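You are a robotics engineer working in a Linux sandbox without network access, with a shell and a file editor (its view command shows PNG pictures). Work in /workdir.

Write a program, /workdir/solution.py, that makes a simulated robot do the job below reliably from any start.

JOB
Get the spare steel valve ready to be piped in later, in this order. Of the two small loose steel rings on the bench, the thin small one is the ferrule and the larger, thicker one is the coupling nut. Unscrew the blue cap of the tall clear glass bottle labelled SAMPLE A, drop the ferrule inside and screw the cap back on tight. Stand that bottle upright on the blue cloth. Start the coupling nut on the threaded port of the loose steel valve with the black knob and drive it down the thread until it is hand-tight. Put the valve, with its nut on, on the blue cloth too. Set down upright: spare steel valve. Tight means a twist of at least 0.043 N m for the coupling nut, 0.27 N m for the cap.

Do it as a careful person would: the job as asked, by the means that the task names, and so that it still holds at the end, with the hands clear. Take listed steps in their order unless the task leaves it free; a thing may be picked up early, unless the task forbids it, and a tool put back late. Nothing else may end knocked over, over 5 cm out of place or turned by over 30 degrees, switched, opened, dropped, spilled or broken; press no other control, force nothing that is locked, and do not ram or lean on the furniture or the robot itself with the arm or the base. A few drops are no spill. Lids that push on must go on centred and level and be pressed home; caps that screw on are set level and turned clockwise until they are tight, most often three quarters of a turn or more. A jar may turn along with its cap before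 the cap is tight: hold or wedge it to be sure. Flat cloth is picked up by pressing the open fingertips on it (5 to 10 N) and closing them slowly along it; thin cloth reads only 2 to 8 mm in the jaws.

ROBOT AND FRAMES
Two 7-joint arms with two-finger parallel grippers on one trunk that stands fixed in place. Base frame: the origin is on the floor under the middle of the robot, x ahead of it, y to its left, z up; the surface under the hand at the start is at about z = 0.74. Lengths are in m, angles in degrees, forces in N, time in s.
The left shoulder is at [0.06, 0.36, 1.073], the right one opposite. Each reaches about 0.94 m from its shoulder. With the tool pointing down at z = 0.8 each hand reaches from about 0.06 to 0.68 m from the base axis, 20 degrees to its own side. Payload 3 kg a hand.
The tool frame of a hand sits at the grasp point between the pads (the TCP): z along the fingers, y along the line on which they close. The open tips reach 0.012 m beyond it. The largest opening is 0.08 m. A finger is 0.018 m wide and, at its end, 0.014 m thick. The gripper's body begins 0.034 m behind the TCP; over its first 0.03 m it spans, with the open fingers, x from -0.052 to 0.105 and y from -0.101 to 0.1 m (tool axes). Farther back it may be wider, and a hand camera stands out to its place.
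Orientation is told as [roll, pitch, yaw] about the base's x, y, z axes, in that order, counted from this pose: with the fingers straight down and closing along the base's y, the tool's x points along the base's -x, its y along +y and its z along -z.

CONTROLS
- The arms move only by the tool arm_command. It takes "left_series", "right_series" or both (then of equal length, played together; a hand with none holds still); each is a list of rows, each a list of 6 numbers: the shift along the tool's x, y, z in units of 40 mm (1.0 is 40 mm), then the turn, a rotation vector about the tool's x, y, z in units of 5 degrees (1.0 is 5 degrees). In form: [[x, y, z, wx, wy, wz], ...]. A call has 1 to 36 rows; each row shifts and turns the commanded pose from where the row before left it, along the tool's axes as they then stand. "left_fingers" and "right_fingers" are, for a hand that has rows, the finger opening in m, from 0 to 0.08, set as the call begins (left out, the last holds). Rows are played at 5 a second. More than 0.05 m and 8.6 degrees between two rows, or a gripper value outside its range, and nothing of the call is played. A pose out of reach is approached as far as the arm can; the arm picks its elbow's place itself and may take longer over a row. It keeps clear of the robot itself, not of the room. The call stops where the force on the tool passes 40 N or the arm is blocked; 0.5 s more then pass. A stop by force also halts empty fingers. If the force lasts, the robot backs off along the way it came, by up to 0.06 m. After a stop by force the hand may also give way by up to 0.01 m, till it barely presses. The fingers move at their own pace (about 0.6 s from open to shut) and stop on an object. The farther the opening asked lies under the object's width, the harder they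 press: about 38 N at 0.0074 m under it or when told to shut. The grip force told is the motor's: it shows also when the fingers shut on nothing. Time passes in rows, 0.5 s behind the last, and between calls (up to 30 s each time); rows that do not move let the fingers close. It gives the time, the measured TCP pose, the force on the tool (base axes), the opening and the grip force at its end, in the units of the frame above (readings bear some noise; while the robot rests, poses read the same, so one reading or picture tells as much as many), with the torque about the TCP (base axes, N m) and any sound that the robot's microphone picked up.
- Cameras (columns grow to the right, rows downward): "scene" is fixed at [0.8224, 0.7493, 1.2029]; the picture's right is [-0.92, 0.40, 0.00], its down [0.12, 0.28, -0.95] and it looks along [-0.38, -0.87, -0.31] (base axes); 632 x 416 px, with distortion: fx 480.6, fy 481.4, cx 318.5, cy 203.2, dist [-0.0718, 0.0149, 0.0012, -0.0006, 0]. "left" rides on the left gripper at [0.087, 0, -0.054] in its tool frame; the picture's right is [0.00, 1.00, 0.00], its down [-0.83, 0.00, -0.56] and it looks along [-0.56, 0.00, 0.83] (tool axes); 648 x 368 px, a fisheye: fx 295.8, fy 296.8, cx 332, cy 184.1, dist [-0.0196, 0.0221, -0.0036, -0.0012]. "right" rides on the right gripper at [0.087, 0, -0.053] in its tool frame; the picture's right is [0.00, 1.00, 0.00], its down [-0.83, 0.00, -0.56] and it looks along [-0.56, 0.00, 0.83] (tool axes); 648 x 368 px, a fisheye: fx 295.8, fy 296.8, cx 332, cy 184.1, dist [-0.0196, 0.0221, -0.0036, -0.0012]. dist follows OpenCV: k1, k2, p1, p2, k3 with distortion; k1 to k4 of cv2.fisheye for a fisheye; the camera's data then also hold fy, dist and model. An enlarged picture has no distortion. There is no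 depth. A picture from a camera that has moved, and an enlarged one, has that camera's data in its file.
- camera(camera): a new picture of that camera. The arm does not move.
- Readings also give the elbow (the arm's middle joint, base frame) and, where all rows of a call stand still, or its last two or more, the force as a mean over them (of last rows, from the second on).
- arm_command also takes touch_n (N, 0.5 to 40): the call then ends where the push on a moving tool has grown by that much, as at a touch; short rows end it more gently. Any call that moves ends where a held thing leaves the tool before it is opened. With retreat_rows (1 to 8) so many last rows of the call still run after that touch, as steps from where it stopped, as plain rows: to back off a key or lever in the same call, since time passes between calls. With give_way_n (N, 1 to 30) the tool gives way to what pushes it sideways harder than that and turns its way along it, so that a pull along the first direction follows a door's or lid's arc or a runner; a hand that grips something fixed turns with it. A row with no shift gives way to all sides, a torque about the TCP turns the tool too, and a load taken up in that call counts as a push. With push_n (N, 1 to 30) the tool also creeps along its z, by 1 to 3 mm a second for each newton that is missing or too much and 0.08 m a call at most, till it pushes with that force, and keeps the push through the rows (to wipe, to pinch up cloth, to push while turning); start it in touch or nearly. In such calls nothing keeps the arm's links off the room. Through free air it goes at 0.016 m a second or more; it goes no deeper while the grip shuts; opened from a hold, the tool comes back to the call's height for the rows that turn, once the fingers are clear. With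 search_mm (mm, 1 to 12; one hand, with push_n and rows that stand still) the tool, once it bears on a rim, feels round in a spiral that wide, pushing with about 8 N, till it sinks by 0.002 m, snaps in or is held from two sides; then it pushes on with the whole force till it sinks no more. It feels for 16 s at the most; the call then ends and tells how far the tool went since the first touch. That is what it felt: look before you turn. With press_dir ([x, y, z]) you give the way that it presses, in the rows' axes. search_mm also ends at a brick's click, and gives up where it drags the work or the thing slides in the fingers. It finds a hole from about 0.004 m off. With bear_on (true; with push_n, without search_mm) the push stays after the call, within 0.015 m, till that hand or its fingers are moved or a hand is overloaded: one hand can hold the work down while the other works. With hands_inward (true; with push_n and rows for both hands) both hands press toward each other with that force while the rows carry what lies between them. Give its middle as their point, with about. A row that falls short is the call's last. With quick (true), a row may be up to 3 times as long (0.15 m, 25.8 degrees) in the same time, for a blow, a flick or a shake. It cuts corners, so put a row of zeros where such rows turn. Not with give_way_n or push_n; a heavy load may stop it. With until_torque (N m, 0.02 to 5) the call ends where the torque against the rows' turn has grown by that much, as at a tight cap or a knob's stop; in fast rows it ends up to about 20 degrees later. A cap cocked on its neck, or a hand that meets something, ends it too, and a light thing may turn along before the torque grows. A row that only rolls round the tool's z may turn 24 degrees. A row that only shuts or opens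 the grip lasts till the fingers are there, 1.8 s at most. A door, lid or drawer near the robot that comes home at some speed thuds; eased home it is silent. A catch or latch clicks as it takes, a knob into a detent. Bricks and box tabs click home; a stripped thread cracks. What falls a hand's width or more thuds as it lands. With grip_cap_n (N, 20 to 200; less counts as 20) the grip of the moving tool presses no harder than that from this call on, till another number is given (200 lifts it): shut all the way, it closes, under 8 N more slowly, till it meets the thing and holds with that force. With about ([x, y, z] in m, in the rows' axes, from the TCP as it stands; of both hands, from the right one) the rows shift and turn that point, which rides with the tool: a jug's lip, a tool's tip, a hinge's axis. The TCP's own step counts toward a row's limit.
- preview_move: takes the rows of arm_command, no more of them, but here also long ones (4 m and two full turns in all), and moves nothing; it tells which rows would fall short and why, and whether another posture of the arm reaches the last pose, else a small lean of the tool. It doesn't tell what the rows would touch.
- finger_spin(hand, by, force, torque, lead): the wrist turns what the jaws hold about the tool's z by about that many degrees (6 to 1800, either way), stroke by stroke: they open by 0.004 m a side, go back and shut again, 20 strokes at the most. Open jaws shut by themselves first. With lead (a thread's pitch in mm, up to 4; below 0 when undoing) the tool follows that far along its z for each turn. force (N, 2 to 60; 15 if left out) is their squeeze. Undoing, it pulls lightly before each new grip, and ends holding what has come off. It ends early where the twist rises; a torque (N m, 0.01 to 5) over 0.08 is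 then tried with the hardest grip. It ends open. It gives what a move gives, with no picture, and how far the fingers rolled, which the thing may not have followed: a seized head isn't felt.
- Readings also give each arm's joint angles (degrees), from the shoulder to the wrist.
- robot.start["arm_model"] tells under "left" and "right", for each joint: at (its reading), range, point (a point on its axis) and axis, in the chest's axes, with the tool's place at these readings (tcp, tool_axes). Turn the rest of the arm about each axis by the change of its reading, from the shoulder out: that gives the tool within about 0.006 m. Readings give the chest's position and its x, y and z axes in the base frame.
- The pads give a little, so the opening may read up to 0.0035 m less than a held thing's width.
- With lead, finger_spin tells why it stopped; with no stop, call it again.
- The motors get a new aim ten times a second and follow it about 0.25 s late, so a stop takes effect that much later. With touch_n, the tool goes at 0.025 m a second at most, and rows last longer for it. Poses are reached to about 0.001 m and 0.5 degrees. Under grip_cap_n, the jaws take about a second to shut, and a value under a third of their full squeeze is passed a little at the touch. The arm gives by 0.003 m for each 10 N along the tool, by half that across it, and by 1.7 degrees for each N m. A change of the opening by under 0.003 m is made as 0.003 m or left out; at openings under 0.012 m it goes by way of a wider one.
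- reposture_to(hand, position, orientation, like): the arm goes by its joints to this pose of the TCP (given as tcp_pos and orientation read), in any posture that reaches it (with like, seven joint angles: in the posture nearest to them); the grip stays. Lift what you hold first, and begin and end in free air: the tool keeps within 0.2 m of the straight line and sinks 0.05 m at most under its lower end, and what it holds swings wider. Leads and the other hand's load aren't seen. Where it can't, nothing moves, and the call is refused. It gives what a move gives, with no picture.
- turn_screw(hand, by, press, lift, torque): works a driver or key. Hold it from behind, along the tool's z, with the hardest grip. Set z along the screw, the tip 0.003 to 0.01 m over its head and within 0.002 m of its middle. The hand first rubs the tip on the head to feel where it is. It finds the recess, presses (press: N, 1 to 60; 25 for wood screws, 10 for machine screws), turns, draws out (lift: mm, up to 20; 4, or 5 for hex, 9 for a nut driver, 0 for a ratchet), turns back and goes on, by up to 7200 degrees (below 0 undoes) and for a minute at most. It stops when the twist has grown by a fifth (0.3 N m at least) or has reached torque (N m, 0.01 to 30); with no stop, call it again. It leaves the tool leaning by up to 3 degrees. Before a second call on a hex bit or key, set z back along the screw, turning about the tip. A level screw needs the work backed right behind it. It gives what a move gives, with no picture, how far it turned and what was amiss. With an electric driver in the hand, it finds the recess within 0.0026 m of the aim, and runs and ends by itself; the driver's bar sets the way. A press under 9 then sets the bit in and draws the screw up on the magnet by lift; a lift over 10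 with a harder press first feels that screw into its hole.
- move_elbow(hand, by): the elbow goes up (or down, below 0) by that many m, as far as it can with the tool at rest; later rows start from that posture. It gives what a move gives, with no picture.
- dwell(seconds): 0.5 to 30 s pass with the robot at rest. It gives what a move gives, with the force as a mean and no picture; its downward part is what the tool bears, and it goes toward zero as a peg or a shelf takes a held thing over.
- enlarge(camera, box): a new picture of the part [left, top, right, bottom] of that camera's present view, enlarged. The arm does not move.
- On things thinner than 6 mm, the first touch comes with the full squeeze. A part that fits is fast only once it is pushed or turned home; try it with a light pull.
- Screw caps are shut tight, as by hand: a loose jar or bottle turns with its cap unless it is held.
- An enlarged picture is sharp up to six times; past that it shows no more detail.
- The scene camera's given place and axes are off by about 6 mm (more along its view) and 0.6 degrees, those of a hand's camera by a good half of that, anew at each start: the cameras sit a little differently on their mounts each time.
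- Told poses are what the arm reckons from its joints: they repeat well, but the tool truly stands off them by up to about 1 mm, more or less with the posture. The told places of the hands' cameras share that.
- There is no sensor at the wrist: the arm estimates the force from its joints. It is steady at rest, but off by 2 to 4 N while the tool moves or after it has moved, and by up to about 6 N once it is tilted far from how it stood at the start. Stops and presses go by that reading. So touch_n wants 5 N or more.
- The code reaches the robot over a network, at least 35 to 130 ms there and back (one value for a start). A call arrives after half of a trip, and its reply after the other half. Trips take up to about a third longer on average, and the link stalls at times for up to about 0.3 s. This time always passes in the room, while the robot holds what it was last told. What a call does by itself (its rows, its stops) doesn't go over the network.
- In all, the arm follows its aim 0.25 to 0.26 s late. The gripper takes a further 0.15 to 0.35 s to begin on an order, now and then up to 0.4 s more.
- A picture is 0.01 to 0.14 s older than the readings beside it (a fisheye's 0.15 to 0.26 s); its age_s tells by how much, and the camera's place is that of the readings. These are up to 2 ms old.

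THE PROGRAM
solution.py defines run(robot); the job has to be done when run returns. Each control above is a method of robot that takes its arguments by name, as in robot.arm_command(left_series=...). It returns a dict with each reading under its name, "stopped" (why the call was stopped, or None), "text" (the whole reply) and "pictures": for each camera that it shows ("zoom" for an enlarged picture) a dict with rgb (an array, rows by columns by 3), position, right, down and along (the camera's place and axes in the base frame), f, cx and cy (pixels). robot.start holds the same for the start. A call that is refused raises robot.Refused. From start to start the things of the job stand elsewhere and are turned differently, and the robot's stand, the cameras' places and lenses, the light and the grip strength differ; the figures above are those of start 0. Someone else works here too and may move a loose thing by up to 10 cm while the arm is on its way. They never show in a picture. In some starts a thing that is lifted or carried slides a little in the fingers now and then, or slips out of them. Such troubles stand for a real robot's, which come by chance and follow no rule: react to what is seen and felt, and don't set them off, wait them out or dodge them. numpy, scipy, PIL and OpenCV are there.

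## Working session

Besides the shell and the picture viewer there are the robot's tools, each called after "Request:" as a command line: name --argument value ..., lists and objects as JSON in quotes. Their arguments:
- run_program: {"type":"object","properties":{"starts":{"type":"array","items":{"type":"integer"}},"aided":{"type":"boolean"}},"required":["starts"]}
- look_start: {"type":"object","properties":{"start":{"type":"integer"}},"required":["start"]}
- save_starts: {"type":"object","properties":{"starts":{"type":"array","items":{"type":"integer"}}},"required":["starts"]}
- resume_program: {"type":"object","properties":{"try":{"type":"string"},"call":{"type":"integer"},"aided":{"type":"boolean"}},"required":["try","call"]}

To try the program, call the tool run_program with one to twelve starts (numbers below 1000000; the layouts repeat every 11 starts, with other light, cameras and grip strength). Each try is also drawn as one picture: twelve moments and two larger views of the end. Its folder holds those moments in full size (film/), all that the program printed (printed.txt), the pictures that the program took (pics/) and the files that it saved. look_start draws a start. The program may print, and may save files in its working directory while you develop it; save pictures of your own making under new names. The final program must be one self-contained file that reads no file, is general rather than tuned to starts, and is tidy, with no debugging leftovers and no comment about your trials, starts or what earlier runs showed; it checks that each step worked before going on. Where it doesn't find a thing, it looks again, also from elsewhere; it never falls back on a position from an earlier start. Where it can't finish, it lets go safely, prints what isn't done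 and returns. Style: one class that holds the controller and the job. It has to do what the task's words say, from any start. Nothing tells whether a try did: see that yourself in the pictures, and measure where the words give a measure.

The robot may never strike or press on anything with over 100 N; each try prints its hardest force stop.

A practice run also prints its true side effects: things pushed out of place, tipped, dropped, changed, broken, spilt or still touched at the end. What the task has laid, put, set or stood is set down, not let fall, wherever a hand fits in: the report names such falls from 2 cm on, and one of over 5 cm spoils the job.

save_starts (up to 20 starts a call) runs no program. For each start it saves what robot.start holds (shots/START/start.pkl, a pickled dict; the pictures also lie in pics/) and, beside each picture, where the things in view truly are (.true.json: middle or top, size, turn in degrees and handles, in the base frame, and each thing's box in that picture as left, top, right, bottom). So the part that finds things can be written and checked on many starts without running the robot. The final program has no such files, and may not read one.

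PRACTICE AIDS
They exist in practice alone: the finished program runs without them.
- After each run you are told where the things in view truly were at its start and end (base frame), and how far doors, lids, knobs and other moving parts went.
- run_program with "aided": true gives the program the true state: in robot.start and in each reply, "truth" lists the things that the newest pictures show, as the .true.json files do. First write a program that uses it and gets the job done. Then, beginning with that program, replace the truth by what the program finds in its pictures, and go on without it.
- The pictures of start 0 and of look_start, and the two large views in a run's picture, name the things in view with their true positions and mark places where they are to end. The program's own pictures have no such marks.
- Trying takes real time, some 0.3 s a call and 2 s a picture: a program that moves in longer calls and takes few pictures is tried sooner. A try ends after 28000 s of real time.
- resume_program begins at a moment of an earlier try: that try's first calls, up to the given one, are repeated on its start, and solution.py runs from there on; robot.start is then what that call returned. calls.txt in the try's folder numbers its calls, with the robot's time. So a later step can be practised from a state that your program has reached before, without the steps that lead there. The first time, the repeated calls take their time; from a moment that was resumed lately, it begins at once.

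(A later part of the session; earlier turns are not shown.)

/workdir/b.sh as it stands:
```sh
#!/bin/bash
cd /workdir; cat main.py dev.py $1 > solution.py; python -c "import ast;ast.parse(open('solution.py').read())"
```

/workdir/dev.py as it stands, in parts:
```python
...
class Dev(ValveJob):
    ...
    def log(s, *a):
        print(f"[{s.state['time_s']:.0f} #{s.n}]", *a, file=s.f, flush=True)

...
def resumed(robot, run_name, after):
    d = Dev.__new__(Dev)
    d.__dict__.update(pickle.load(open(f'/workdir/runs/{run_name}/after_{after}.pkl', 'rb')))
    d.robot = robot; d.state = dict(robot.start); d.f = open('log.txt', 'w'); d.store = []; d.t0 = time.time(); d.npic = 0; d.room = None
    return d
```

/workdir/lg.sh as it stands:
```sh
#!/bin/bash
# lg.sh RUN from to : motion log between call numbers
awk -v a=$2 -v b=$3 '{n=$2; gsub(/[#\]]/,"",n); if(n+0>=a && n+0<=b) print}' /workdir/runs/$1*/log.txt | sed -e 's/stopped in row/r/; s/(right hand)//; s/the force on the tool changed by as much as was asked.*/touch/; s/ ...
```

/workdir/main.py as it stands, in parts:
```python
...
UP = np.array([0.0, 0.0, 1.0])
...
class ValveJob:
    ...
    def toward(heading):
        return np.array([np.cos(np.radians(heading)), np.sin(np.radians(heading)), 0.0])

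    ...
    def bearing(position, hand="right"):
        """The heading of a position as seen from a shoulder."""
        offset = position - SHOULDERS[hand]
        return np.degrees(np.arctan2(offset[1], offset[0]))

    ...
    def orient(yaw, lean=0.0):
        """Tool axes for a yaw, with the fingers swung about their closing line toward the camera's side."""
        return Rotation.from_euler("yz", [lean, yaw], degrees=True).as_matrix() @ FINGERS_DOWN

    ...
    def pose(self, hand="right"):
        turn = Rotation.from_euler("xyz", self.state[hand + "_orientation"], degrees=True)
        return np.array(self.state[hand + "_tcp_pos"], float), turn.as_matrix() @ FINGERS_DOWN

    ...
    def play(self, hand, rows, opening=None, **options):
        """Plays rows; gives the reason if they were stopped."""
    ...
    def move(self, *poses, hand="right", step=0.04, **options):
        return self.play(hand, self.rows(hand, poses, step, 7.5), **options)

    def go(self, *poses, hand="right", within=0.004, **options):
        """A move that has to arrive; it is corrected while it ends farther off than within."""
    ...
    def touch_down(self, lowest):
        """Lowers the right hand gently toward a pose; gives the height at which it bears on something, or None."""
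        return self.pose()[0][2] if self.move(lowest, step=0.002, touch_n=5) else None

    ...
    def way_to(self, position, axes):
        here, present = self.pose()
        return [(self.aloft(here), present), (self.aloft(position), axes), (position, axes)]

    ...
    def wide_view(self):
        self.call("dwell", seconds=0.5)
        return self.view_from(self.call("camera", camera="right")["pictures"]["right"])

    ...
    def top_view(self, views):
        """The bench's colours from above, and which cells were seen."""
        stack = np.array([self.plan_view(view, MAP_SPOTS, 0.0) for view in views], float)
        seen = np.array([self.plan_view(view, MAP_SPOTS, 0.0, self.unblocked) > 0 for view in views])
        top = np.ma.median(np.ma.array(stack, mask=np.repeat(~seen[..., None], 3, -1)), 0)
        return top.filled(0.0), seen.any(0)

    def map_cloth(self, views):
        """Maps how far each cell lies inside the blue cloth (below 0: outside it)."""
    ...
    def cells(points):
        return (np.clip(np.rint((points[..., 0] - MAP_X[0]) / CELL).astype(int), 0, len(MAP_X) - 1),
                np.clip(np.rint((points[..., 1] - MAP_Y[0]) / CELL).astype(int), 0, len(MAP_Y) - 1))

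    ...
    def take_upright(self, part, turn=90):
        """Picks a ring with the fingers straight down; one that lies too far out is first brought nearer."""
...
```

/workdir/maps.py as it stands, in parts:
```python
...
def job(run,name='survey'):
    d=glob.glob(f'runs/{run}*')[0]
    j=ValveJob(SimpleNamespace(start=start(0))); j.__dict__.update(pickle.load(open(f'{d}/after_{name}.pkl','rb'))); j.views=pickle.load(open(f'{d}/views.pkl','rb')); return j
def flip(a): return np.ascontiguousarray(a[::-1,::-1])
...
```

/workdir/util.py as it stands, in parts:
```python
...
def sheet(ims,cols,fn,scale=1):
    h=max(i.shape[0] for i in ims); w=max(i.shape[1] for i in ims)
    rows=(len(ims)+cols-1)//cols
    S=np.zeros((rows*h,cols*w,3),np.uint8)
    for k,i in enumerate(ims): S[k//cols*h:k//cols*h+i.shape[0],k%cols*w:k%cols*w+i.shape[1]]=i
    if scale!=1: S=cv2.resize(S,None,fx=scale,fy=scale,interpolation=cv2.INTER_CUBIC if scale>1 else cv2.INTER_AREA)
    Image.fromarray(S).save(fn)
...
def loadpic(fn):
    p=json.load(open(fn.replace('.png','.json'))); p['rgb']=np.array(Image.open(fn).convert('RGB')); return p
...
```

```bash
cd /workdir && ./lg.sh 024_start13 105 112 260; for s in 12 20 21; do echo == $s; grep -v "^\[[0-9]* #[0-9]*\]    " runs/024_start$s/log.txt | grep -E "WORK|PLACE|FLOOR|TURNED|TROUBLE|INHAND|KNOB" | cut -c1-130; done; grep -E "WORK|PLACE|FLOOR|TURNED|INHAND" runs/024_start14/log.txt | cut -c1-130
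```

```text
[204 #105]    R 12 {'fingers': 0.08} [0.4372,-0.0788,0.9445] [-0.1,-0.1,106.7] F [1.9,-2.7,1.3] Tz 0.16 w 0.0796  
[205 #107] SIGHT bottle pic 20 [0.83] [ 0.4368 -0.0791] moved [0.6 0.2] true ([0.437,-0.08,0.808],0)
[207 #108]    R 7  [0.4268,-0.0295,0.9902] [-0.1,15.4,106.5] F [-1.0,-1.2,1.3] Tz 0.1 w 0.0796  right hand out of reach,approached as far as the arm can: row 5 (row 5: the arm would meet the other arm; short by 0.015 m and 5.0 degrees)
[208 #109]    R 2  [0.4236,-0.0195,0.9456] [0.0,18.5,106.9] F [1.0,-1.7,1.8] Tz 0.13 w 0.0796  right hand out of reach,approached as far as the arm can: row 2 (row 2: the arm would meet the other arm; short by 0.019 m and 1.0 degrees)
[209 #110]    R 1  [0.4237,-0.0196,0.9457] [0.0,18.5,106.9] F [1.1,-1.7,1.7] Tz 0.14 w 0.0796  right hand out of reach,approached as far as the arm can: row 1 (row 1: the arm would meet the other arm; short by 0.018 m and 2.0 degrees)
[209 #110] TROUBLE drop_ferrule RuntimeError('the right hand fell short')
[211 #111]    R 3 {'grip_cap_n': 200,'fingers': 0.08} [0.4237,-0.0196,0.9457] [0.0,18.5,106.9] F [1.0,-1.8,1.7] Tz 0.14 w 0.0796  
[211 #111] STEP drop_ferrule 292
[213 #112]    R 7 {'fingers': 0.08} [0.4365,-0.0798,0.9447] [0.0,0.4,107.1] F [1.6,-1.7,2.2] Tz 0.11 w 0.0796  
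== 12
[73 #46] WORK bottle [ 0.44 -0.18] L0 [ 0.492 -0.131] heading -79 crowd 0.0
[86 #55] INHAND pick bottle pic 13 (array([ 1.1,  0.6, 66.6]), 'tilt', 0) 0.0468
[90 #59] INHAND carry bottle pic 14 (array([ 1. , -0.5, 66. ]), 'tilt', 0) 0.0468
[179 #97] PLACE cap [ 0.456 -0.304] 98 0.9
[190 #101] INHAND carry cap pic 19 (array([ 0.3, -0.4,  5.4]), 'tilt', 0) 0.0462
[218 #120] INHAND pick ferrule pic 23 (array([-1.5,  0.8, 12.1]), 'tilt', 0) 0.0228
[218 #120] PLACE ferrule [ 0.78  -0.148] 196 0.1
[223 #124] INHAND carry ferrule pic 24 (array([-1.7,  0.6, 12.6]), 'tilt', 0) 0.0228
[245 #138] INHAND pick ferrule pic 26 (array([ 2.1, -0.3, 10.2]), 'tilt', 0) 0.0237
[254 #142] INHAND carry ferrule pic 27 (array([ 1.7, -0.8,  9.9]), 'tilt', 1) 0.0237
[262 #148] FLOOR 1414
[275 #157] INHAND pick cap pic 30 (array([1. , 0.3, 5. ]), 'tilt', 0) 0.0462
[284 #161] INHAND carry cap pic 31 (array([ 0.4, -0.1,  4.2]), 'tilt', 1) 0.0462
[348 #185] TURNED cap 436
[376 #202] INHAND pick bottle pic 34 (array([ 0.3,  0.8, 66.2]), 'tilt', 0) 0.0468
[376 #202] PLACE bottle [0.42  0.152] 115 0.9
[386 #206] INHAND carry bottle pic 35 (array([-0.6,  0.2, 66. ]), 'tilt', 0) 0.0468
[412 #226] WORK valve [ 0.4  -0.28] L0 [ 0.445 -0.242] heading -86 crowd 0.0
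[417 #229] KNOB pic 40 145 144
[431 #238] INHAND pick valve pic 42 (array([-1.4, -3.1, 47.4]), 'tilt', 0) 0.0249
[444 #243] INHAND carry valve pic 43 (array([-0.9, -2.2, 47.9]), 'tilt', 1) 0.0243
[456 #249] KNOB pic 44 -13 -16
[500 #273] INHAND pick nut pic 49 (array([-0.4,  0.5,  8.3]), 'tilt', 0) 0.0327
[500 #273] PLACE nut [ 0.792 -0.184] 194 0.1
[505 #277] INHAND carry nut pic 50 (array([-0.5,  0.1,  9. ]), 'tilt', 1) 0.0327
[527 #291] INHAND pick nut pic 52 (array([ 0.5, -0.4,  6.6]), 'tilt', 0) 0.0315
[538 #295] INHAND carry nut pic 53 (array([ 0.6, -0.6,  6.6]), 'tilt', 0) 0.0315
[630 #339] TURNED nut 527
[657 #356] INHAND pick valve pic 56 (array([ 1.5,  1.4, 52. ]), 'tilt', 0) 0.0324
[657 #356] PLACE valve [0.324 0.056] 58 0.9
[666 #360] INHAND carry valve pic 57 (array([ 2.1,  2.1, 52.1]), 'tilt', 0) 0.0324
[685 #375] TROUBLE stand_valve RuntimeError('the valve is not well on the cloth')
[700 #385] INHAND pick valve pic 62 (array([ 2. ,  3. , 51.4]), 'tilt', 1) 0.0324
[700 #385] PLACE valve [0.384 0.032] 80 0.9
[705 #389] INHAND carry valve pic 63 (array([ 1.7,  2.4, 51.7]), 'tilt', 1) 0.0324
== 20
[73 #46] WORK bottle [ 0.5  -0.24] L0 [ 0.5   -0.139] heading -78 crowd 0.0
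[86 #55] INHAND pick bottle pic 13 (array([ 0. , -0.1, 66.1]), 'tilt', 0) 0.0462
[90 #59] INHAND carry bottle pic 14 (array([ 0.4, -0.2, 66.4]), 'tilt', 0) 0.0462
[180 #97] PLACE cap [ 0.516 -0.388] 146 0.9
[190 #101] INHAND carry cap pic 19 (array([ 0.2, -0.3,  6. ]), 'tilt', 0) 0.0462
[221 #120] INHAND pick ferrule pic 23 (array([-0.9,  0.1, 10.5]), 'tilt', 0) 0.0236
[238 #125] INHAND carry ferrule pic 24 (array([-1.6,  0.4, 10.9]), 'tilt', 0) 0.0236
[244 #130] FLOOR 1470
[257 #139] INHAND pick cap pic 27 (array([-1.2, -0.3,  4.8]), 'tilt', 0) 0.0462
[265 #143] INHAND carry cap pic 28 (array([-1.2,  0.5,  4.5]), 'tilt', 0) 0.0462
[328 #166] TURNED cap 428
[356 #183] INHAND pick bottle pic 31 (array([ 0. ,  0. , 66.4]), 'tilt', 0) 0.0468
[356 #183] PLACE bottle [0.468 0.092] 108 0.9
[365 #187] INHAND carry bottle pic 32 (array([ 0.8, -0.1, 65.7]), 'tilt', 0) 0.0468
[394 #207] WORK valve [ 0.42 -0.38] L0 [ 0.418 -0.286] heading -88 crowd 0.0
[399 #210] KNOB pic 37 149 145
[410 #219] INHAND pick valve pic 39 (array([-12.1,   1.4,  46.1]), 'tilt', 0) 0.0251
[415 #223] INHAND carry valve pic 40 (array([-12.1,   2.2,  45.8]), 'tilt', 0) 0.0251
[425 #229] KNOB pic 41 158 153
[439 #238] INHAND pick valve pic 43 (array([-0.3,  1.8, 47.7]), 'tilt', 1) 0.0254
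[450 #243] INHAND carry valve pic 44 (array([-0.4,  3. , 48. ]), 'tilt', 0) 0.0254
[462 #249] KNOB pic 45 -26 -27
[504 #272] INHAND pick nut pic 50 (array([-4.3, -0.4,  7.5]), 'tilt', 0) 0.0319
[504 #272] PLACE nut [ 0.804 -0.22 ] 191 0.1
[510 #276] INHAND carry nut pic 51 (array([-5. , -0. ,  7.9]), 'tilt', 0) 0.0319
[533 #290] INHAND pick nut pic 53 (array([-1.1, -0.2,  6. ]), 'tilt', 0) 0.0329
[545 #295] INHAND carry nut pic 54 (array([-0.5,  0.6,  6.4]), 'tilt', 0) 0.0329
[647 #345] TURNED nut 564
[673 #362] INHAND pick valve pic 57 (array([ 1.5,  2.3, 52.6]), 'tilt', 0) 0.0316
[673 #362] PLACE valve [ 0.372 -0.004] 79 0.9
[683 #366] INHAND carry valve pic 58 (array([ 1.3,  1.8, 52.5]), 'tilt', 1) 0.0316
[707 #381] TROUBLE stand_valve RuntimeError('the valve is not well on the cloth')
[721 #391] INHAND pick valve pic 63 (array([ 1.7,  2.3, 51.2]), 'tilt', 0) 0.0316
[721 #391] PLACE valve [0.348 0.056] 25 0.9
[728 #395] INHAND carry valve pic 64 (array([ 1. ,  2.8, 51.7]), 'tilt', 1) 0.0316
== 21
[70 #46] WORK bottle [ 0.54 -0.18] L0 [ 0.489 -0.132] heading -72 crowd 0.0
[81 #55] INHAND pick bottle pic 13 (array([ 2.1, -0.3, 65.9]), 'tilt', 0) 0.0465
[86 #59] INHAND carry bottle pic 14 (array([ 2.5,  0.8, 66. ]), 'tilt', 0) 0.0465
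[170 #97] PLACE cap [ 0.54  -0.364] 180 0.8
[186 #102] INHAND carry cap pic 19 (array([ 1.2, -0.5,  5.1]), 'tilt', 1) 0.0469
[213 #121] INHAND pick ferrule pic 23 (array([-0.3, -0.4, 10.9]), 'tilt', 0) 0.0227
[222 #125] INHAND carry ferrule pic 24 (array([-0.2, -0.1, 10.5]), 'tilt', 1) 0.0227
[230 #132] FLOOR 1620
[243 #141] INHAND pick cap pic 27 (array([ 2.1, -0.4,  5.1]), 'tilt', 0) 0.0469
[253 #145] INHAND carry cap pic 28 (array([1.9, 0.2, 5.6]), 'tilt', 0) 0.0469
[316 #170] TURNED cap 420
[342 #187] INHAND pick bottle pic 31 (array([ 2.3,  0.2, 66.3]), 'tilt', 0) 0.0465
[342 #187] PLACE bottle [0.516 0.152] 108 0.9
[351 #191] INHAND carry bottle pic 32 (array([ 3.1, -0.1, 66.5]), 'tilt', 0) 0.0465
[378 #211] WORK valve [ 0.46 -0.38] L0 [ 0.403 -0.342] heading -86 crowd 0.0
[382 #214] KNOB pic 37 10 10
[392 #223] INHAND pick valve pic 39 (array([-2.5, -2.2, 48.5]), 'tilt', 1) 0.0255
[396 #227] INHAND carry valve pic 40 (array([-2.7, -1.6, 48.7]), 'tilt', 1) 0.0255
[405 #233] KNOB pic 41 9 12
[451 #259] TROUBLE fit_nut RuntimeError('the jaws missed the nut')
[511 #313] TROUBLE fit_nut RuntimeError('the nut is not to be found within reach')
[570 #362] TROUBLE fit_nut RuntimeError('the nut is not to be found within reach')
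[629 #411] TROUBLE fit_nut RuntimeError('the nut is not to be found within reach')
[72 #46] WORK bottle [ 0.46 -0.18] L0 [ 0.512 -0.032] heading -77 crowd 0.0
[84 #55] INHAND pick bottle pic 13 (array([-0.5, -1.3, 66.6]), 'tilt', 1) 0.0465
[90 #59] INHAND carry bottle pic 14 (array([-0.6, -0.7, 66.5]), 'tilt', 1) 0.0465
[180 #100] PLACE cap [ 0.468 -0.316] 126 0.8
[192 #104] INHAND carry cap pic 19 (array([-1.4, -0.4,  5.1]), 'tilt', 1) 0.0465
[223 #123] INHAND pick ferrule pic 23 (array([ 0.3,  0.3, 10.4]), 'tilt', 0) 0.023
[236 #128] INHAND carry ferrule pic 24 (array([-1. ,  0.3, 10.1]), 'tilt', 1) 0.023
[244 #133] FLOOR 1299
[255 #142] INHAND pick cap pic 27 (array([1.3, 0.1, 3.9]), 'tilt', 0) 0.0462
[265 #146] INHAND carry cap pic 28 (array([1.4, 0.1, 4.2]), 'tilt', 1) 0.0462
[334 #174] TURNED cap 425
[362 #191] INHAND pick bottle pic 31 (array([ 1.8, -0.7, 65.5]), 'tilt', 1) 0.0462
[362 #191] PLACE bottle [0.42  0.044] 108 1.0
[370 #195] INHAND carry bottle pic 32 (array([ 1.2, -1.2, 65.4]), 'tilt', 1) 0.0462
```

```bash
cd /workdir && cat maps.py; cat lg.sh; cat ed.py; cat kin.py; cat util.py | head -60
```

```text
import sys,pickle,glob
from main import *
from util import sheet,start
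def job(run,name='survey'):
    d=glob.glob(f'runs/{run}*')[0]
    j=ValveJob(SimpleNamespace(start=start(0))); j.__dict__.update(pickle.load(open(f'{d}/after_{name}.pkl','rb'))); j.views=pickle.load(open(f'{d}/views.pkl','rb')); return j
def flip(a): return np.ascontiguousarray(a[::-1,::-1])
def turbo(a,hi): return flip(cv2.applyColorMap(np.clip(a/hi*255,0,255).astype(np.uint8),cv2.COLORMAP_TURBO)[...,::-1])
if __name__=='__main__':
    ims=[]
    for r in sys.argv[1:]:
        j=job(r); top,seen=j.top_view(j.views); top=top.astype(np.uint8); top[abs(j.cloth)<.005]=(255,0,0)
        ims+=[flip(top),turbo(j.relief,.21),turbo(j.bare,.12)]
    sheet(ims,3,'v/s.png',1.3)
#!/bin/bash
# lg.sh RUN from to : motion log between call numbers
awk -v a=$2 -v b=$3 '{n=$2; gsub(/[#\]]/,"",n); if(n+0>=a && n+0<=b) print}' /workdir/runs/$1*/log.txt | sed -e 's/stopped in row/r/; s/(right hand)//; s/the force on the tool changed by as much as was asked.*/touch/; s/the commanded pose is now.*//; s/, /,/g' | cut -c1-${4:-170}
def edit(pairs, fn='/workdir/main.py'):
    s=open(fn).read()
    for a,b in pairs:
        assert s.count(a)==1,(s.count(a),a)
        s=s.replace(a,b)
    open(fn,'w').write(s)
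import numpy as np,pickle
from scipy.spatial.transform import Rotation as Rot
from scipy.optimize import least_squares
exec(open('base.py').read().split('class B')[0])
DH=[(0,0,0),(0,-90,0),(0,90,.316),(.0825,90,0),(-.0825,-90,.384),(0,90,0),(.088,90,0)]
LO=np.array([-164,-99,-164,6,-164,-33,-209.]); HI=np.array([164,99,164,174,164,179,119.])
def fk(h,r):
    s=1 if h=='right' else -1
    q=np.radians([s*r[0],r[1],s*r[2],-r[3],s*r[4],180-r[5],s*r[6]])
    T=np.eye(4); T[:3,3]=[.06,-s*.36,1.073]; F=[]
    for (a,al,d),t in zip(DH,q):
        ca,sa=np.cos(np.radians(al)),np.sin(np.radians(al)); ct,st=np.cos(t),np.sin(t)
        T=T@np.array([[ct,-st,0,a],[st*ca,ct*ca,-sa,-d*sa],[st*sa,ct*sa,ca,d*ca],[0,0,0,1]]); F.append(T)
    return T[:3,3]+.207*T[:3,2],T[:3,:3]@np.diag([-1,-1,1.]),F
def ik(h,p,R,r0,reg=1e-4):
    def f(r):
        a,A,_=fk(h,r); return np.r_[(a-p)*5,Rot.from_matrix(A@R.T).as_rotvec(),reg*(r-(LO+HI)/2)/(HI-LO)*30]
    o=least_squares(f,np.clip(r0,LO+1,HI-1),bounds=(LO,HI),max_nfev=80); return o.x,np.linalg.norm(o.fun[:6])
def low(h,r):
    p,R,F=fk(h,r); w=F[4][:3,3]; y=F[4][:3,1]
    def disc(c,ax,rad): return c[2]-rad*np.sqrt(max(0,1-ax[2]**2))
    return dict(l5=disc(w+.12*y,y,.04),l6=disc(w-.055*y,y,.045),l7=disc(F[6][:3,3]-.08*R[:,2],R[:,2],.045),el=F[3][2,3]-.1)
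if __name__=='__main__':
    print(fk('left',[23.7,-9.4,5.3,119.7,1.0,69.6,28.6])[:2],fk('right',[8.8,90.1,0.8,35.7,-2.4,7.2,-178.5])[0])
    rng=np.random.default_rng(0)
    for h,c,As in [('left',(.45,-.1),(-50,-70,-90,-110)),('left',(.55,-.12),(-50,-70,-90)),('left',(.45,-.25),(-60,-80)),('right',(.45,-.05),(50,70,90,110))]:
      for A in As:
        R=ori(A+180,85,A); sols=[]
        for k in range(10):
            r,e=ik(h,np.array([*c,.805]),R,rng.uniform(LO,HI),1e-3)
            if e<.01 and all(np.abs(r-s).max()>15 for s in sols): sols.append(r)
        print(h,c,A)
        for r in sols:
            L=low(h,r)
            if min(L.values())>.72: print('    ',r.round(0),'marg',np.minimum(r-LO,HI-r).min().round(0),{k:round(float(v),3) for k,v in L.items()},fk(h,r)[2][3][:3,3].round(2))
import json,pickle,numpy as np,cv2
from PIL import Image
def truth(s):
    T={}
    for c in ['scene','left','right']:
        for t in json.load(open(f'shots/{s}/pics/000_{c}.true.json'))['things']:
            T.setdefault(t['name'],t)
    return T
def start(s): return pickle.load(open(f'shots/{s}/start.pkl','rb'))
def sheet(ims,cols,fn,scale=1):
    h=max(i.shape[0] for i in ims); w=max(i.shape[1] for i in ims)
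    rows=(len(ims)+cols-1)//cols
    S=np.zeros((rows*h,cols*w,3),np.uint8)
    for k,i in enumerate(ims): S[k//cols*h:k//cols*h+i.shape[0],k%cols*w:k%cols*w+i.shape[1]]=i
    if scale!=1: S=cv2.resize(S,None,fx=scale,fy=scale,interpolation=cv2.INTER_CUBIC if scale>1 else cv2.INTER_AREA)
    Image.fromarray(S).save(fn)
def ray(p,uv):
    uv=np.asarray(uv,float).reshape(-1,1,2)
    K=np.array([[p['f'],0,p['cx']],[0,p.get('fy',p['f']),p['cy']],[0,0,1.]])
    m=p.get('model')
    if m=='fisheye':
        x=(uv[:,0,0]-K[0,2])/K[0,0]; y=(uv[:,0,1]-K[1,2])/K[1,1]
        rd=np.hypot(x,y)+1e-12; th=rd.copy(); k=p['dist']
        for _ in range(10): th=rd/(1+k[0]*th**2+k[1]*th**4+k[2]*th**6+k[3]*th**8)
        v=np.c_[x/rd*np.sin(th),y/rd*np.sin(th),np.cos(th)]
    else:
        n=cv2.undistortPoints(uv,K,np.array(p['dist'],float) if m else None)[:,0]
        v=np.c_[n,np.ones(len(n))]
    R=np.array([p['right'],p['down'],p['along']],float)
    v=v@R
    return v/np.linalg.norm(v,axis=1,keepdims=True)
def onplane(p,uv,z):
    v=ray(p,uv); c=np.array(p['position'])
    return c+v*((z-c[2])/v[:,2])[:,None]
def proj(p,P):
    P=np.asarray(P,float).reshape(-1,3)
    R=np.array([p['right'],p['down'],p['along']],float)
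    c=(P-np.array(p['position']))@R.T
    m=p.get('model')
    if m=='fisheye':
        r=np.hypot(c[:,0],c[:,1])+1e-12; th=np.arctan2(r,c[:,2]); k=p['dist']
        d=th*(1+k[0]*th**2+k[1]*th**4+k[2]*th**6+k[3]*th**8)
        x=c[:,0]/r*d; y=c[:,1]/r*d
    else:
        x=c[:,0]/c[:,2]; y=c[:,1]/c[:,2]
        if m:
            k1,k2,p1,p2,k3=p['dist']; r2=x*x+y*y; g=1+k1*r2+k2*r2**2+k3*r2**3
            x,y=x*g+2*p1*x*y+p2*(r2+2*x*x),y*g+p1*(r2+2*y*y)+2*p2*x*y
    return np.c_[x*p['f']+p['cx'],y*p.get('fy',p['f'])+p['cy']]
def ortho(p,x0,x1,y0,y1,z,res):
    xs=np.arange(x1,x0,-res); ys=np.arange(y1,y0,-res)
    X,Y=np.meshgrid(xs,ys,indexing='ij')
    uv=proj(p,np.c_[X.ravel(),Y.ravel(),np.full(X.size,z)]).astype(np.float32).reshape(*X.shape,2)
    return cv2.remap(p['rgb'],uv[...,0],uv[...,1],cv2.INTER_LINEAR)
def loadpic(fn):
    p=json.load(open(fn.replace('.png','.json'))); p['rgb']=np.array(Image.open(fn).convert('RGB')); return p
def tri(obs):
    A=np.zeros((3,3)); b=np.zeros(3)
    for p,uv in obs:
        v=ray(p,[uv])[0]; M=np.eye(3)-np.outer(v,v); A+=M; b+=M@np.array(p['position'])
```

```bash
cd /workdir && python maps.py 024_start17 024_start14 024_start20
```

```text
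(no output)
```

View /workdir/v/s.png

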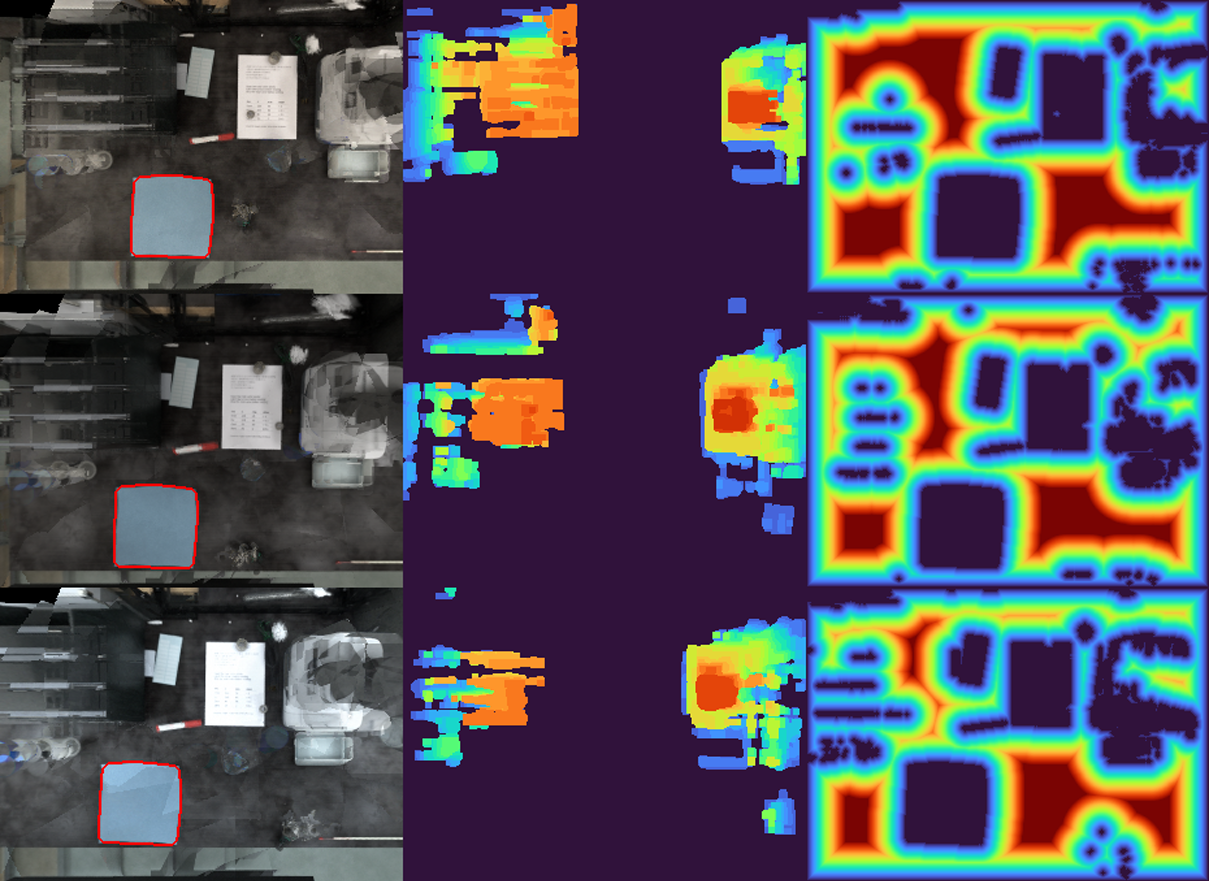

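```bash
cd /workdir && ./lg.sh 024_start21 246 268 230; grep -E "SIGHT nut|GRASP nut" runs/024_start21/log.txt | cut -c1-170 | head -12; grep DUMP runs/024_start21/log.txt | tail -2
```

```text
[431 #246] SIGHT valve pic 44 [0.37] [ 0.4555 -0.3801] moved [-0.5 -0.4] true ([0.456,-0.384,0.79],0)
[431 #246] DUMP hold_valve
[431 #246] STEP fit_nut 595
[431 #247] GRASP nut (array([ 0.936,-0.218, 0.755]),'turn',180,'lean',47,'short',np.float64(0.014),'crowd',0.46)
[437 #248]    R 28 {'fingers': 0.08} [0.8851,-0.2265,0.8011] [0.1,46.6,-170.8] F [-0.7,-1.2,1.6] Tz 0.16 w 0.0801  
[438 #250] SIGHT nut pic 45 [0.81] [ 0.9489 -0.2159] moved [-1.1  0.1] true ([0.95,-0.215,0.748],0)
[438 #251] GRASP nut (array([ 0.935,-0.218, 0.755]),'turn',180,'lean',47,'short',np.float64(0.014),'crowd',0.46)
[442 #252]    R 13 {'fingers': 0.08} [0.8847,-0.227,0.8039] [-0.1,47.0,-171.0] F [0.1,-1.5,1.8] Tz 0.17 w 0.0801  
[443 #254] SIGHT nut pic 46 [0.81] [ 0.9491 -0.2162] moved [ 0.2 -0.3] true ([0.95,-0.215,0.748],0)
[446 #255]    R 8 {'touch_n': 8,'fingers': 0.06} [0.9357,-0.2174,0.7611] [0.0,46.9,-170.5] F [-1.1,-2.4,1.8] Tz 0.34 w 0.0598  
[448 #256]    R 7 {'touch_n': 5} [0.9367,-0.2182,0.7563] [0.0,47.0,-170.4] F [0.3,-1.5,2.0] Tz 0.2 w 0.0598 STOP r 6 : touch
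[448 #257]    R 1  [0.9345,-0.2185,0.757] [0.1,47.0,-170.9] F [-0.1,-0.8,0.7] Tz 0.4 w 0.0598  
[449 #258]    R 1  [0.9353,-0.218,0.7584] [0.0,47.0,-170.9] F [0.3,-0.4,0.9] Tz 0.19 w 0.0598  
[451 #259]    R 3 {'grip_cap_n': 20,'fingers': 0.0} [0.9354,-0.218,0.7584] [0.0,47.0,-170.9] F [0.2,-0.3,1.5] Tz 0.15 w 0.0042  
[451 #259] TROUBLE fit_nut RuntimeError('the jaws missed the nut')
[453 #260]    R 3 {'grip_cap_n': 200,'fingers': 0.05} [0.9354,-0.218,0.7585] [0.0,47.0,-170.9] F [0.1,-0.5,1.4] Tz 0.17 w 0.05  
[454 #261]    R 4  [0.8987,-0.2245,0.7922] [0.0,47.1,-171.0] F [0.5,-1.4,0.7] Tz 0.21 w 0.05  
[454 #261] STEP fit_nut 633
[454 #262] GRASP nut (array([ 0.935,-0.218, 0.755]),'turn',180,'lean',47,'short',np.float64(0.014),'crowd',0.46)
[458 #263]    R 13 {'fingers': 0.08} [0.8847,-0.2271,0.8043] [0.0,47.0,-171.0] F [-0.1,-1.4,2.0] Tz 0.17 w 0.0801  
[459 #265] SIGHT nut pic 47 [0.88] [ 0.973  -0.2172] moved [23.9 -1.1] true ([0.973,-0.216,0.748],1)
[459 #265] GRASP nut None
[459 #266] NOT REACHED right [ 0.771 -0.245  0.99 ] right hand would fall short: row 12,13,14 (row 12: the arm is stretched; short by 0.001 m and 3.0 degrees; no clear posture reaches the last pose from here; it does with the tool
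[431 #247] GRASP nut (array([ 0.936, -0.218,  0.755]), 'turn', 180, 'lean', 47, 'short', np.float64(0.014), 'crowd', 0.46)
[438 #250] SIGHT nut pic 45 [0.81] [ 0.9489 -0.2159] moved [-1.1  0.1] true ([0.95, -0.215, 0.748], 0)
[438 #251] GRASP nut (array([ 0.935, -0.218,  0.755]), 'turn', 180, 'lean', 47, 'short', np.float64(0.014), 'crowd', 0.46)
[443 #254] SIGHT nut pic 46 [0.81] [ 0.9491 -0.2162] moved [ 0.2 -0.3] true ([0.95, -0.215, 0.748], 0)
[454 #262] GRASP nut (array([ 0.935, -0.218,  0.755]), 'turn', 180, 'lean', 47, 'short', np.float64(0.014), 'crowd', 0.46)
[459 #265] SIGHT nut pic 47 [0.88] [ 0.973  -0.2172] moved [23.9 -1.1] true ([0.973, -0.216, 0.748], 1)
[459 #265] GRASP nut None
[471 #275] GRASP nut None
[511 #313] GRASP nut None
[511 #313] GRASP nut None
[511 #313] GRASP nut None
[519 #314] GRASP nut None
[371 #206] DUMP stand_bottle
[431 #246] DUMP hold_valve
```

```bash
cd /workdir && cat > x1.py <<'E'

def run(robot):
    d = resumed(robot, '024_start21', 'hold_valve')
    part = d.nut
    inward = -d.toward(d.bearing(part.spot))
    press = part.spot + 0.12 * inward
    d.log('bare', d.bare[d.cells(press)])
    axes = d.orient(d.bearing(part.spot) + 180, 8)
    d.go(*d.way_to(press + 0.06 * UP, axes), opening=0.04)
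    d.go((press + 0.022 * UP, axes), step=0.01, touch_n=8)
    z = d.touch_down((press + 0.005 * UP, axes))
    d.play('right', [[0.0] * 6] * 3, push_n=6)
    p, _ = d.pose()
    d.move((p + 0.03 * inward, axes), step=0.003, push_n=6)
    p, _ = d.pose()
    d.go((p + 0.06 * UP, axes), step=0.01)
    d.wide_view()
    part.spot = part.spot + 0.03 * inward
    d.take_upright(part)
E
./b.sh x1.py; head -3 runs/024_start21/calls.txt; sed -n 244,248p runs/024_start21/calls.txt | cut -c1-150
```

```text
1 2.8 s arm_command
2 2.8 s preview_move
3 4.6 s arm_command
244 429.6 s arm_command
245 430.7 s dwell
246 430.7 s enlarge
247 430.9 s preview_move
248 437.2 s arm_command
```

Request:
resume_program --try "024_start21" --call 246 --aided true

```text
start 21: the program ran to its end; ended at 492 s after 38 calls; force stops 0; side effects: cleaner key was pressed out of turn; spare valve is still touched; coupling nut is still touched; picture: runs/025_start21/film.png
truly, at the start (base frame, m): lab bottle middle [0.592, -0.28, 0.808], turned 124.0 degrees; steel ferrule middle [0.81, -0.155, 0.744], turned -3.0 degrees; wiping cloth middle [0.467, 0.098, 0.741], its own corners [[0.345, 0.224, 0.741], [0.34, -0.015, 0.741], [0.581, -0.022, 0.741], [0.586, 0.217, 0.741]], 100% lying open; spare angle valve middle [0.378, -0.392, 0.79], turned -173.0 degrees; cap middle [0.592, -0.28, 0.869], turned 124.0 degrees; spare valve knob middle [0.432, -0.382, 0.764], turned to -0.0 degrees (shut 0.0, open 180.0); soapy water tray middle [0.628, -0.45, 0.761], turned -90.0 degrees; slit foam collar middle [0.815, -0.437, 0.907]; front organiser lid middle [0.747, 0.227, 0.896], turned to -0.0 degrees (shut 0.0, open 100.0); foam pad middle [0.812, -0.434, 0.882]
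truly, at the end (base frame, m): lab bottle middle [0.517, 0.15, 0.809], turned 119.0 degrees; steel ferrule middle [0.514, 0.159, 0.75], turned 31.0 degrees; wiping cloth middle [0.467, 0.098, 0.741], its own corners [[0.345, 0.224, 0.741], [0.34, -0.015, 0.741], [0.581, -0.022, 0.741], [0.586, 0.217, 0.741]], 100% lying open; spare angle valve middle [0.456, -0.384, 0.79], turned -170.0 degrees; coupling nut middle [0.816, -0.194, 0.748], turned -57.0 degrees; method sheet middle [0.807, -0.199, 0.74], its own corners [[0.679, -0.108, 0.74], [0.679, -0.29, 0.74], [0.936, -0.291, 0.74], [0.936, -0.109, 0.74]], 100% lying open; spare valve knob middle [0.509, -0.371, 0.764], turned to 0.0 degrees (shut 0.0, open 180.0); spare lead plug middle [0.834, -0.308, 0.748], turned -90.0 degrees; ultrasonic cleaner start key middle [0.804, -0.343, 0.815], slid to -0.0 (shut 0.0, open 0.002); tied mains lead middle [0.957, -0.294, 0.748]; marker pen middle [0.705, -0.025, 0.749], turned -82.0 degrees; soapy water tray middle [0.628, -0.45, 0.761], turned -90.0 degrees; label sheet middle [0.91, 0.013, 0.741], its own corners [[0.841, 0.059, 0.74], [0.83, -0.01, 0.74], [0.978, -0.033, 0.74], [0.989, 0.036, 0.74]], 100% lying open; fibre crumb middle [1.029, -0.059, 0.742], turned -90.0 degrees; ultrasonic cleaner middle [0.821, -0.444, 0.802], turned -91.0 degrees; lab thermometer middle [0.36, -0.6, 0.745], turned -90.0 degrees
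truly, parts that move: spare valve knob turns from 0 (shut) to 180 (open) degrees: -0 at the start, -0 to -0 on the way, 0 at the end; front organiser lid turns from 0 (shut) to 100 (open) degrees: -0 at the start, -0 to -0 on the way, -0 at the end; ultrasonic cleaner lid turns from 0 (shut) to 100 (open) degrees: -0 at the start, -0 to -0 on the way, -0 at the end; ultrasonic cleaner start key slides from 0 (shut) to 2 (open) mm: -0 at the start, -0 to 1.1 on the way, -0 at the end; lower rod holder bolt turns from 0 (shut) to 360 (open) degrees: 0 at the start, 0 to 0 on the way, 0 at the end; lower rod holder slides from 0 (shut) to 170 (open) mm: 0 at the start, 0 to 0 on the way, 0 at the end; second organiser lid turns from 0 (shut) to 100 (open) degrees: -0 at the start, -0 to -0 on the way, -0 at the end; third organiser lid turns from 0 (shut) to 100 (open) degrees: -0 at the start, -0 to -0 on the way, -0 at the end
```

```bash
cd /workdir && cut -c1-200 runs/025_start21/log.txt | sed -e 's/stopped in row/r/; s/(right hand)//; s/the force on the tool changed by as much as was asked.*/touch/; s/, /,/g'
```

```text
[431 #246] bare 0.0
[436 #247]    R 22 {'fingers': 0.04} [0.831,-0.2348,0.7989] [0.1,7.4,-170.8] F [-0.4,0.1,1.7] Tz 0.02 w 0.0399  
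[438 #248]    R 4 {'touch_n': 8} [0.8315,-0.2355,0.7616] [0.1,8.4,-170.8] F [-2.6,-1.7,2.0] Tz 0.1 w 0.0399  
[440 #249]    R 9 {'touch_n': 5} [0.8318,-0.2353,0.755] [-0.2,8.0,-170.9] F [-0.6,-1.7,1.6] Tz -0.06 w 0.0399 STOP r 7 : the force on the tool changed by as much as was 
[441 #250]    R 3 {'push_n': 6} [0.8326,-0.2357,0.7548] [0.0,8.1,-170.9] F [-1.9,-1.0,6.3] Tz -0.17 w 0.0399  
[444 #251]    R 11 {'push_n': 6} [0.8049,-0.2389,0.755] [0.1,8.2,-170.5] F [3.9,1.3,6.7] Tz 0.27 w 0.0399  heard: click
[445 #252]    R 6  [0.8025,-0.2409,0.8108] [-0.2,7.7,-171.0] F [1.1,-2.1,0.2] Tz 0.05 w 0.0399  heard: click
[446 #253]    R 1  [0.8054,-0.2379,0.8146] [-0.3,8.1,-171.0] F [1.8,-1.2,0.3] Tz 0.08 w 0.0399  
[447 #256] GRASP nut (array([ 0.92 ,-0.221, 0.755]),'turn',150,'lean',40,'short',0.0,'crowd',0.03)
[452 #257]    R 20 {'fingers': 0.08} [0.8772,-0.2052,0.8086] [0.6,39.9,159.5] F [0.9,-2.1,-0.4] Tz 0.12 w 0.0801  
[453 #259] SIGHT nut pic 2 [0.79] [ 0.9219 -0.2181] moved [1.5 2.7] true ([0.923,-0.218,0.748],0)
[456 #260]    R 8 {'touch_n': 8,'fingers': 0.06} [0.9226,-0.2178,0.7614] [-0.3,40.0,158.9] F [0.0,-0.5,1.4] Tz 0.01 w 0.0598  
[458 #261]    R 7 {'touch_n': 5} [0.9226,-0.2175,0.7571] [0.0,40.2,159.1] F [0.3,0.1,1.2] Tz -0.22 w 0.0598 STOP r 7 (left hand): the arm was blocked (arm near the other arm); the c
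[459 #262]    R 1  [0.9215,-0.2179,0.7583] [-0.1,40.2,159.0] F [-0.6,-0.7,-0.1] Tz 0.06 w 0.0598  stops so far: 1
[460 #263]    R 3 {'grip_cap_n': 200,'fingers': 0.0} [0.9217,-0.2187,0.7581] [-0.1,40.2,159.0] F [-0.7,-0.3,0.1] Tz 0.03 w 0.0315  stops so far: 1
[461 #265] INHAND pick nut pic 3 (array([-5.5,-0.2, 8.6]),'tilt',0) 0.0315
[461 #265] PLACE nut [ 0.816 -0.196] 192 0.2
[463 #266]    R 2  [0.9216,-0.2184,0.7672] [0.2,39.8,159.2] F [-0.1,-1.4,-0.5] Tz 0.07 w 0.0315  stops so far: 1
[465 #267]    R 10  [0.8161,-0.1959,0.7668] [0.0,40.0,-167.7] F [-0.3,0.5,1.6] Tz 0.16 w 0.0315  stops so far: 1
[466 #269] INHAND carry nut pic 4 (array([-5.5,-0.7, 8.2]),'tilt',0) 0.0315
[469 #270]    R 11 {'touch_n': 5} [0.817,-0.1954,0.7579] [0.2,40.4,-167.8] F [-0.4,-1.6,1.0] Tz 0.09 w 0.0315 STOP r 8 : the force on the tool changed by as much as was 
[470 #271]    R 1  [0.8155,-0.1956,0.7591] [-0.3,40.0,-167.8] F [-0.6,-1.1,0.4] Tz 0.12 w 0.0315  stops so far: 1
[471 #272]    R 3 {'grip_cap_n': 200,'fingers': 0.06} [0.8157,-0.1964,0.7591] [-0.3,40.0,-167.8] F [-1.1,-1.1,0.2] Tz 0.06 w 0.0595  stops so far: 1
[473 #273]    R 6  [0.773,-0.2043,0.8109] [0.4,40.5,-167.9] F [0.2,-2.5,-0.4] Tz 0.22 w 0.0595  stops so far: 1
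[473 #274] GRASP nut (array([ 0.817,-0.195, 0.755]),'turn',90,'lean',0,'short',0.0,'crowd',0.0)
[480 #275]    R 28 {'fingers': 0.08} [0.8176,-0.1954,0.8256] [0.0,0.0,102.4] F [1.2,0.1,0.9] Tz 0.19 w 0.0794  stops so far: 1
[481 #277] SIGHT nut pic 5 [0.77] [ 0.8157 -0.1941] moved [-1.3  1.3] true ([0.816,-0.195,0.748],0)
[484 #278]    R 8 {'touch_n': 8,'fingers': 0.06} [0.8155,-0.1941,0.7615] [0.1,0.0,102.4] F [0.3,-0.6,-0.7] Tz 0.2 w 0.0595  stops so far: 1
[486 #279]    R 7 {'touch_n': 5} [0.8159,-0.1938,0.7539] [0.1,0.0,102.4] F [1.7,-0.5,1.4] Tz 0.13 w 0.0595 STOP r 7 : the force on the tool changed by as much as was ask
[487 #280]    R 1  [0.8147,-0.1938,0.7547] [-0.4,0.1,101.9] F [1.2,-1.3,-0.1] Tz -0.01 w 0.0595  stops so far: 1
[488 #281]    R 1  [0.8158,-0.1938,0.7557] [0.1,0.0,102.4] F [1.0,-1.6,-0.5] Tz 0.07 w 0.0595  stops so far: 1
[491 #282]    R 3 {'grip_cap_n': 200,'fingers': 0.0} [0.8159,-0.1937,0.7557] [0.0,0.1,102.4] F [1.0,-2.9,1.8] Tz 0.01 w 0.0325  stops so far: 1
[492 #284] INHAND pick nut pic 6 (array([ 0.3,-0. , 7.7]),'tilt',0) 0.0325
```

View /workdir/runs/025_start21/film.png

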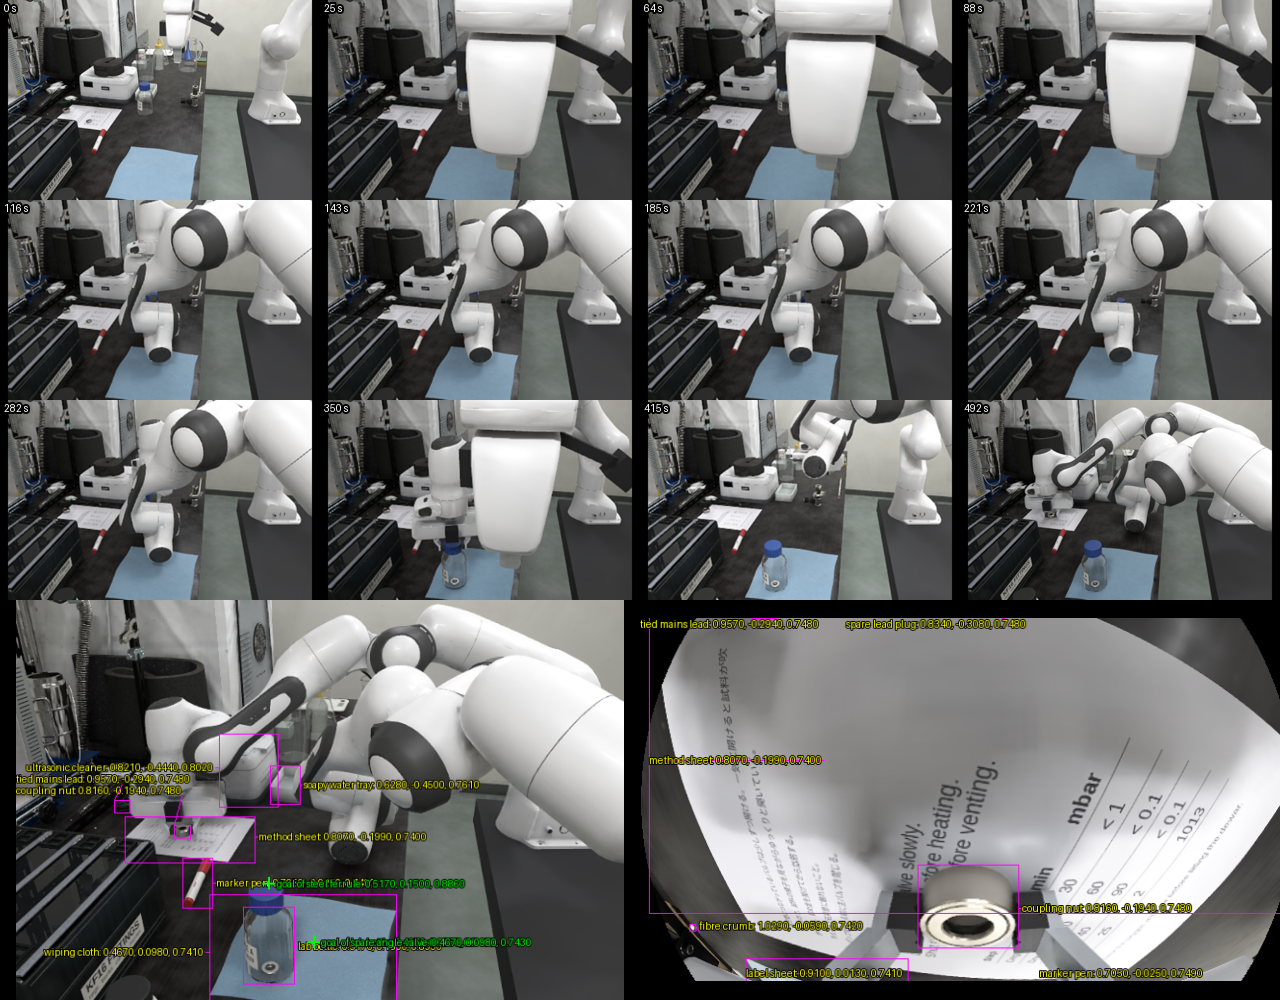

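```bash
cd /workdir && ls runs/024_start12/pics | tail -30 | grep png | tr '\n' ' '; ls runs/024_start20/pics | tail -30 | grep png | tr '\n' ' '; cat sh.py; python - <<'E'
import json,glob
print(open(sorted(glob.glob('/workdir/runs/024_start12/pics/*right.json'))[-1]).read()[:600])
E
```

```text
396_zoom.png 401_zoom.png 405_zoom.png 412_zoom.png 416_right.png 421_right.png 426_zoom.png 431_zoom.png 435_zoom.png 442_zoom.png 446_right.png 451_right.png 455_zoom.png 459_right.png 463_right.png 402_zoom.png 407_zoom.png 411_zoom.png 419_zoom.png 423_right.png 427_right.png 432_zoom.png 437_zoom.png 441_zoom.png 449_zoom.png 453_right.png 457_right.png 461_zoom.png 465_right.png 469_right.png import sys,glob
from util import *
# sh.py run cols scale n1 n2 ...
run=glob.glob('runs/'+sys.argv[1]+'*')[0]
fs=[]
for a in sys.argv[4:]:
    fs+=sorted(glob.glob(run+'/pics/'+(('%03d_'%int(a)) if a.isdigit() else a)+'*.png')) or sorted(glob.glob(run+'/'+a))
print([f.split('/')[-1] for f in fs])
sheet([np.array(Image.open(f).convert('RGB')) for f in fs],int(sys.argv[2]),'v/s.png',float(sys.argv[3]))
{"position": [0.4153, 0.0894, 1.0788], "right": [-0.3974, -0.9177, -0.0], "down": [-0.9148, 0.3961, 0.0776], "along": [-0.0712, 0.0308, -0.9969], "f": 295.8, "cx": 332.0, "cy": 184.1, "fy": 296.8, "dist": [-0.0196, 0.0221, -0.0036, -0.0012], "model": "fisheye", "age_s": 0.248}
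```

```bash
cd /workdir && cat > t7.py <<'E'
from maps import *
from util import loadpic
ims=[]
for run,ns in (('024_start12',(416,421)),('024_start20',(423,427))):
    j=job(run); views=[]
    for n in ns:
        p=loadpic(f'runs/{run}/pics/{n}_right.png'); p['position']=np.array(p['position'])
        A=np.array([p['right'],p['down'],p['along']]).T@j.lens.aim.T
        v=SimpleNamespace(**j.lens.__dict__); v.rgb=p['rgb']; v.axes=A; v.position=p['position']-A@v.mount; views.append(v)
        ims.append(cv2.resize(p['rgb'],(400,226)))
    j.map_cloth(views); top,seen=j.top_view(views); top=top.astype(np.uint8); top[abs(j.cloth)<.005]=(255,0,0); ims.append(flip(top))
sheet(ims,3,'v/s.png',1)
E
python t7.py
```

```text
(no output)
```

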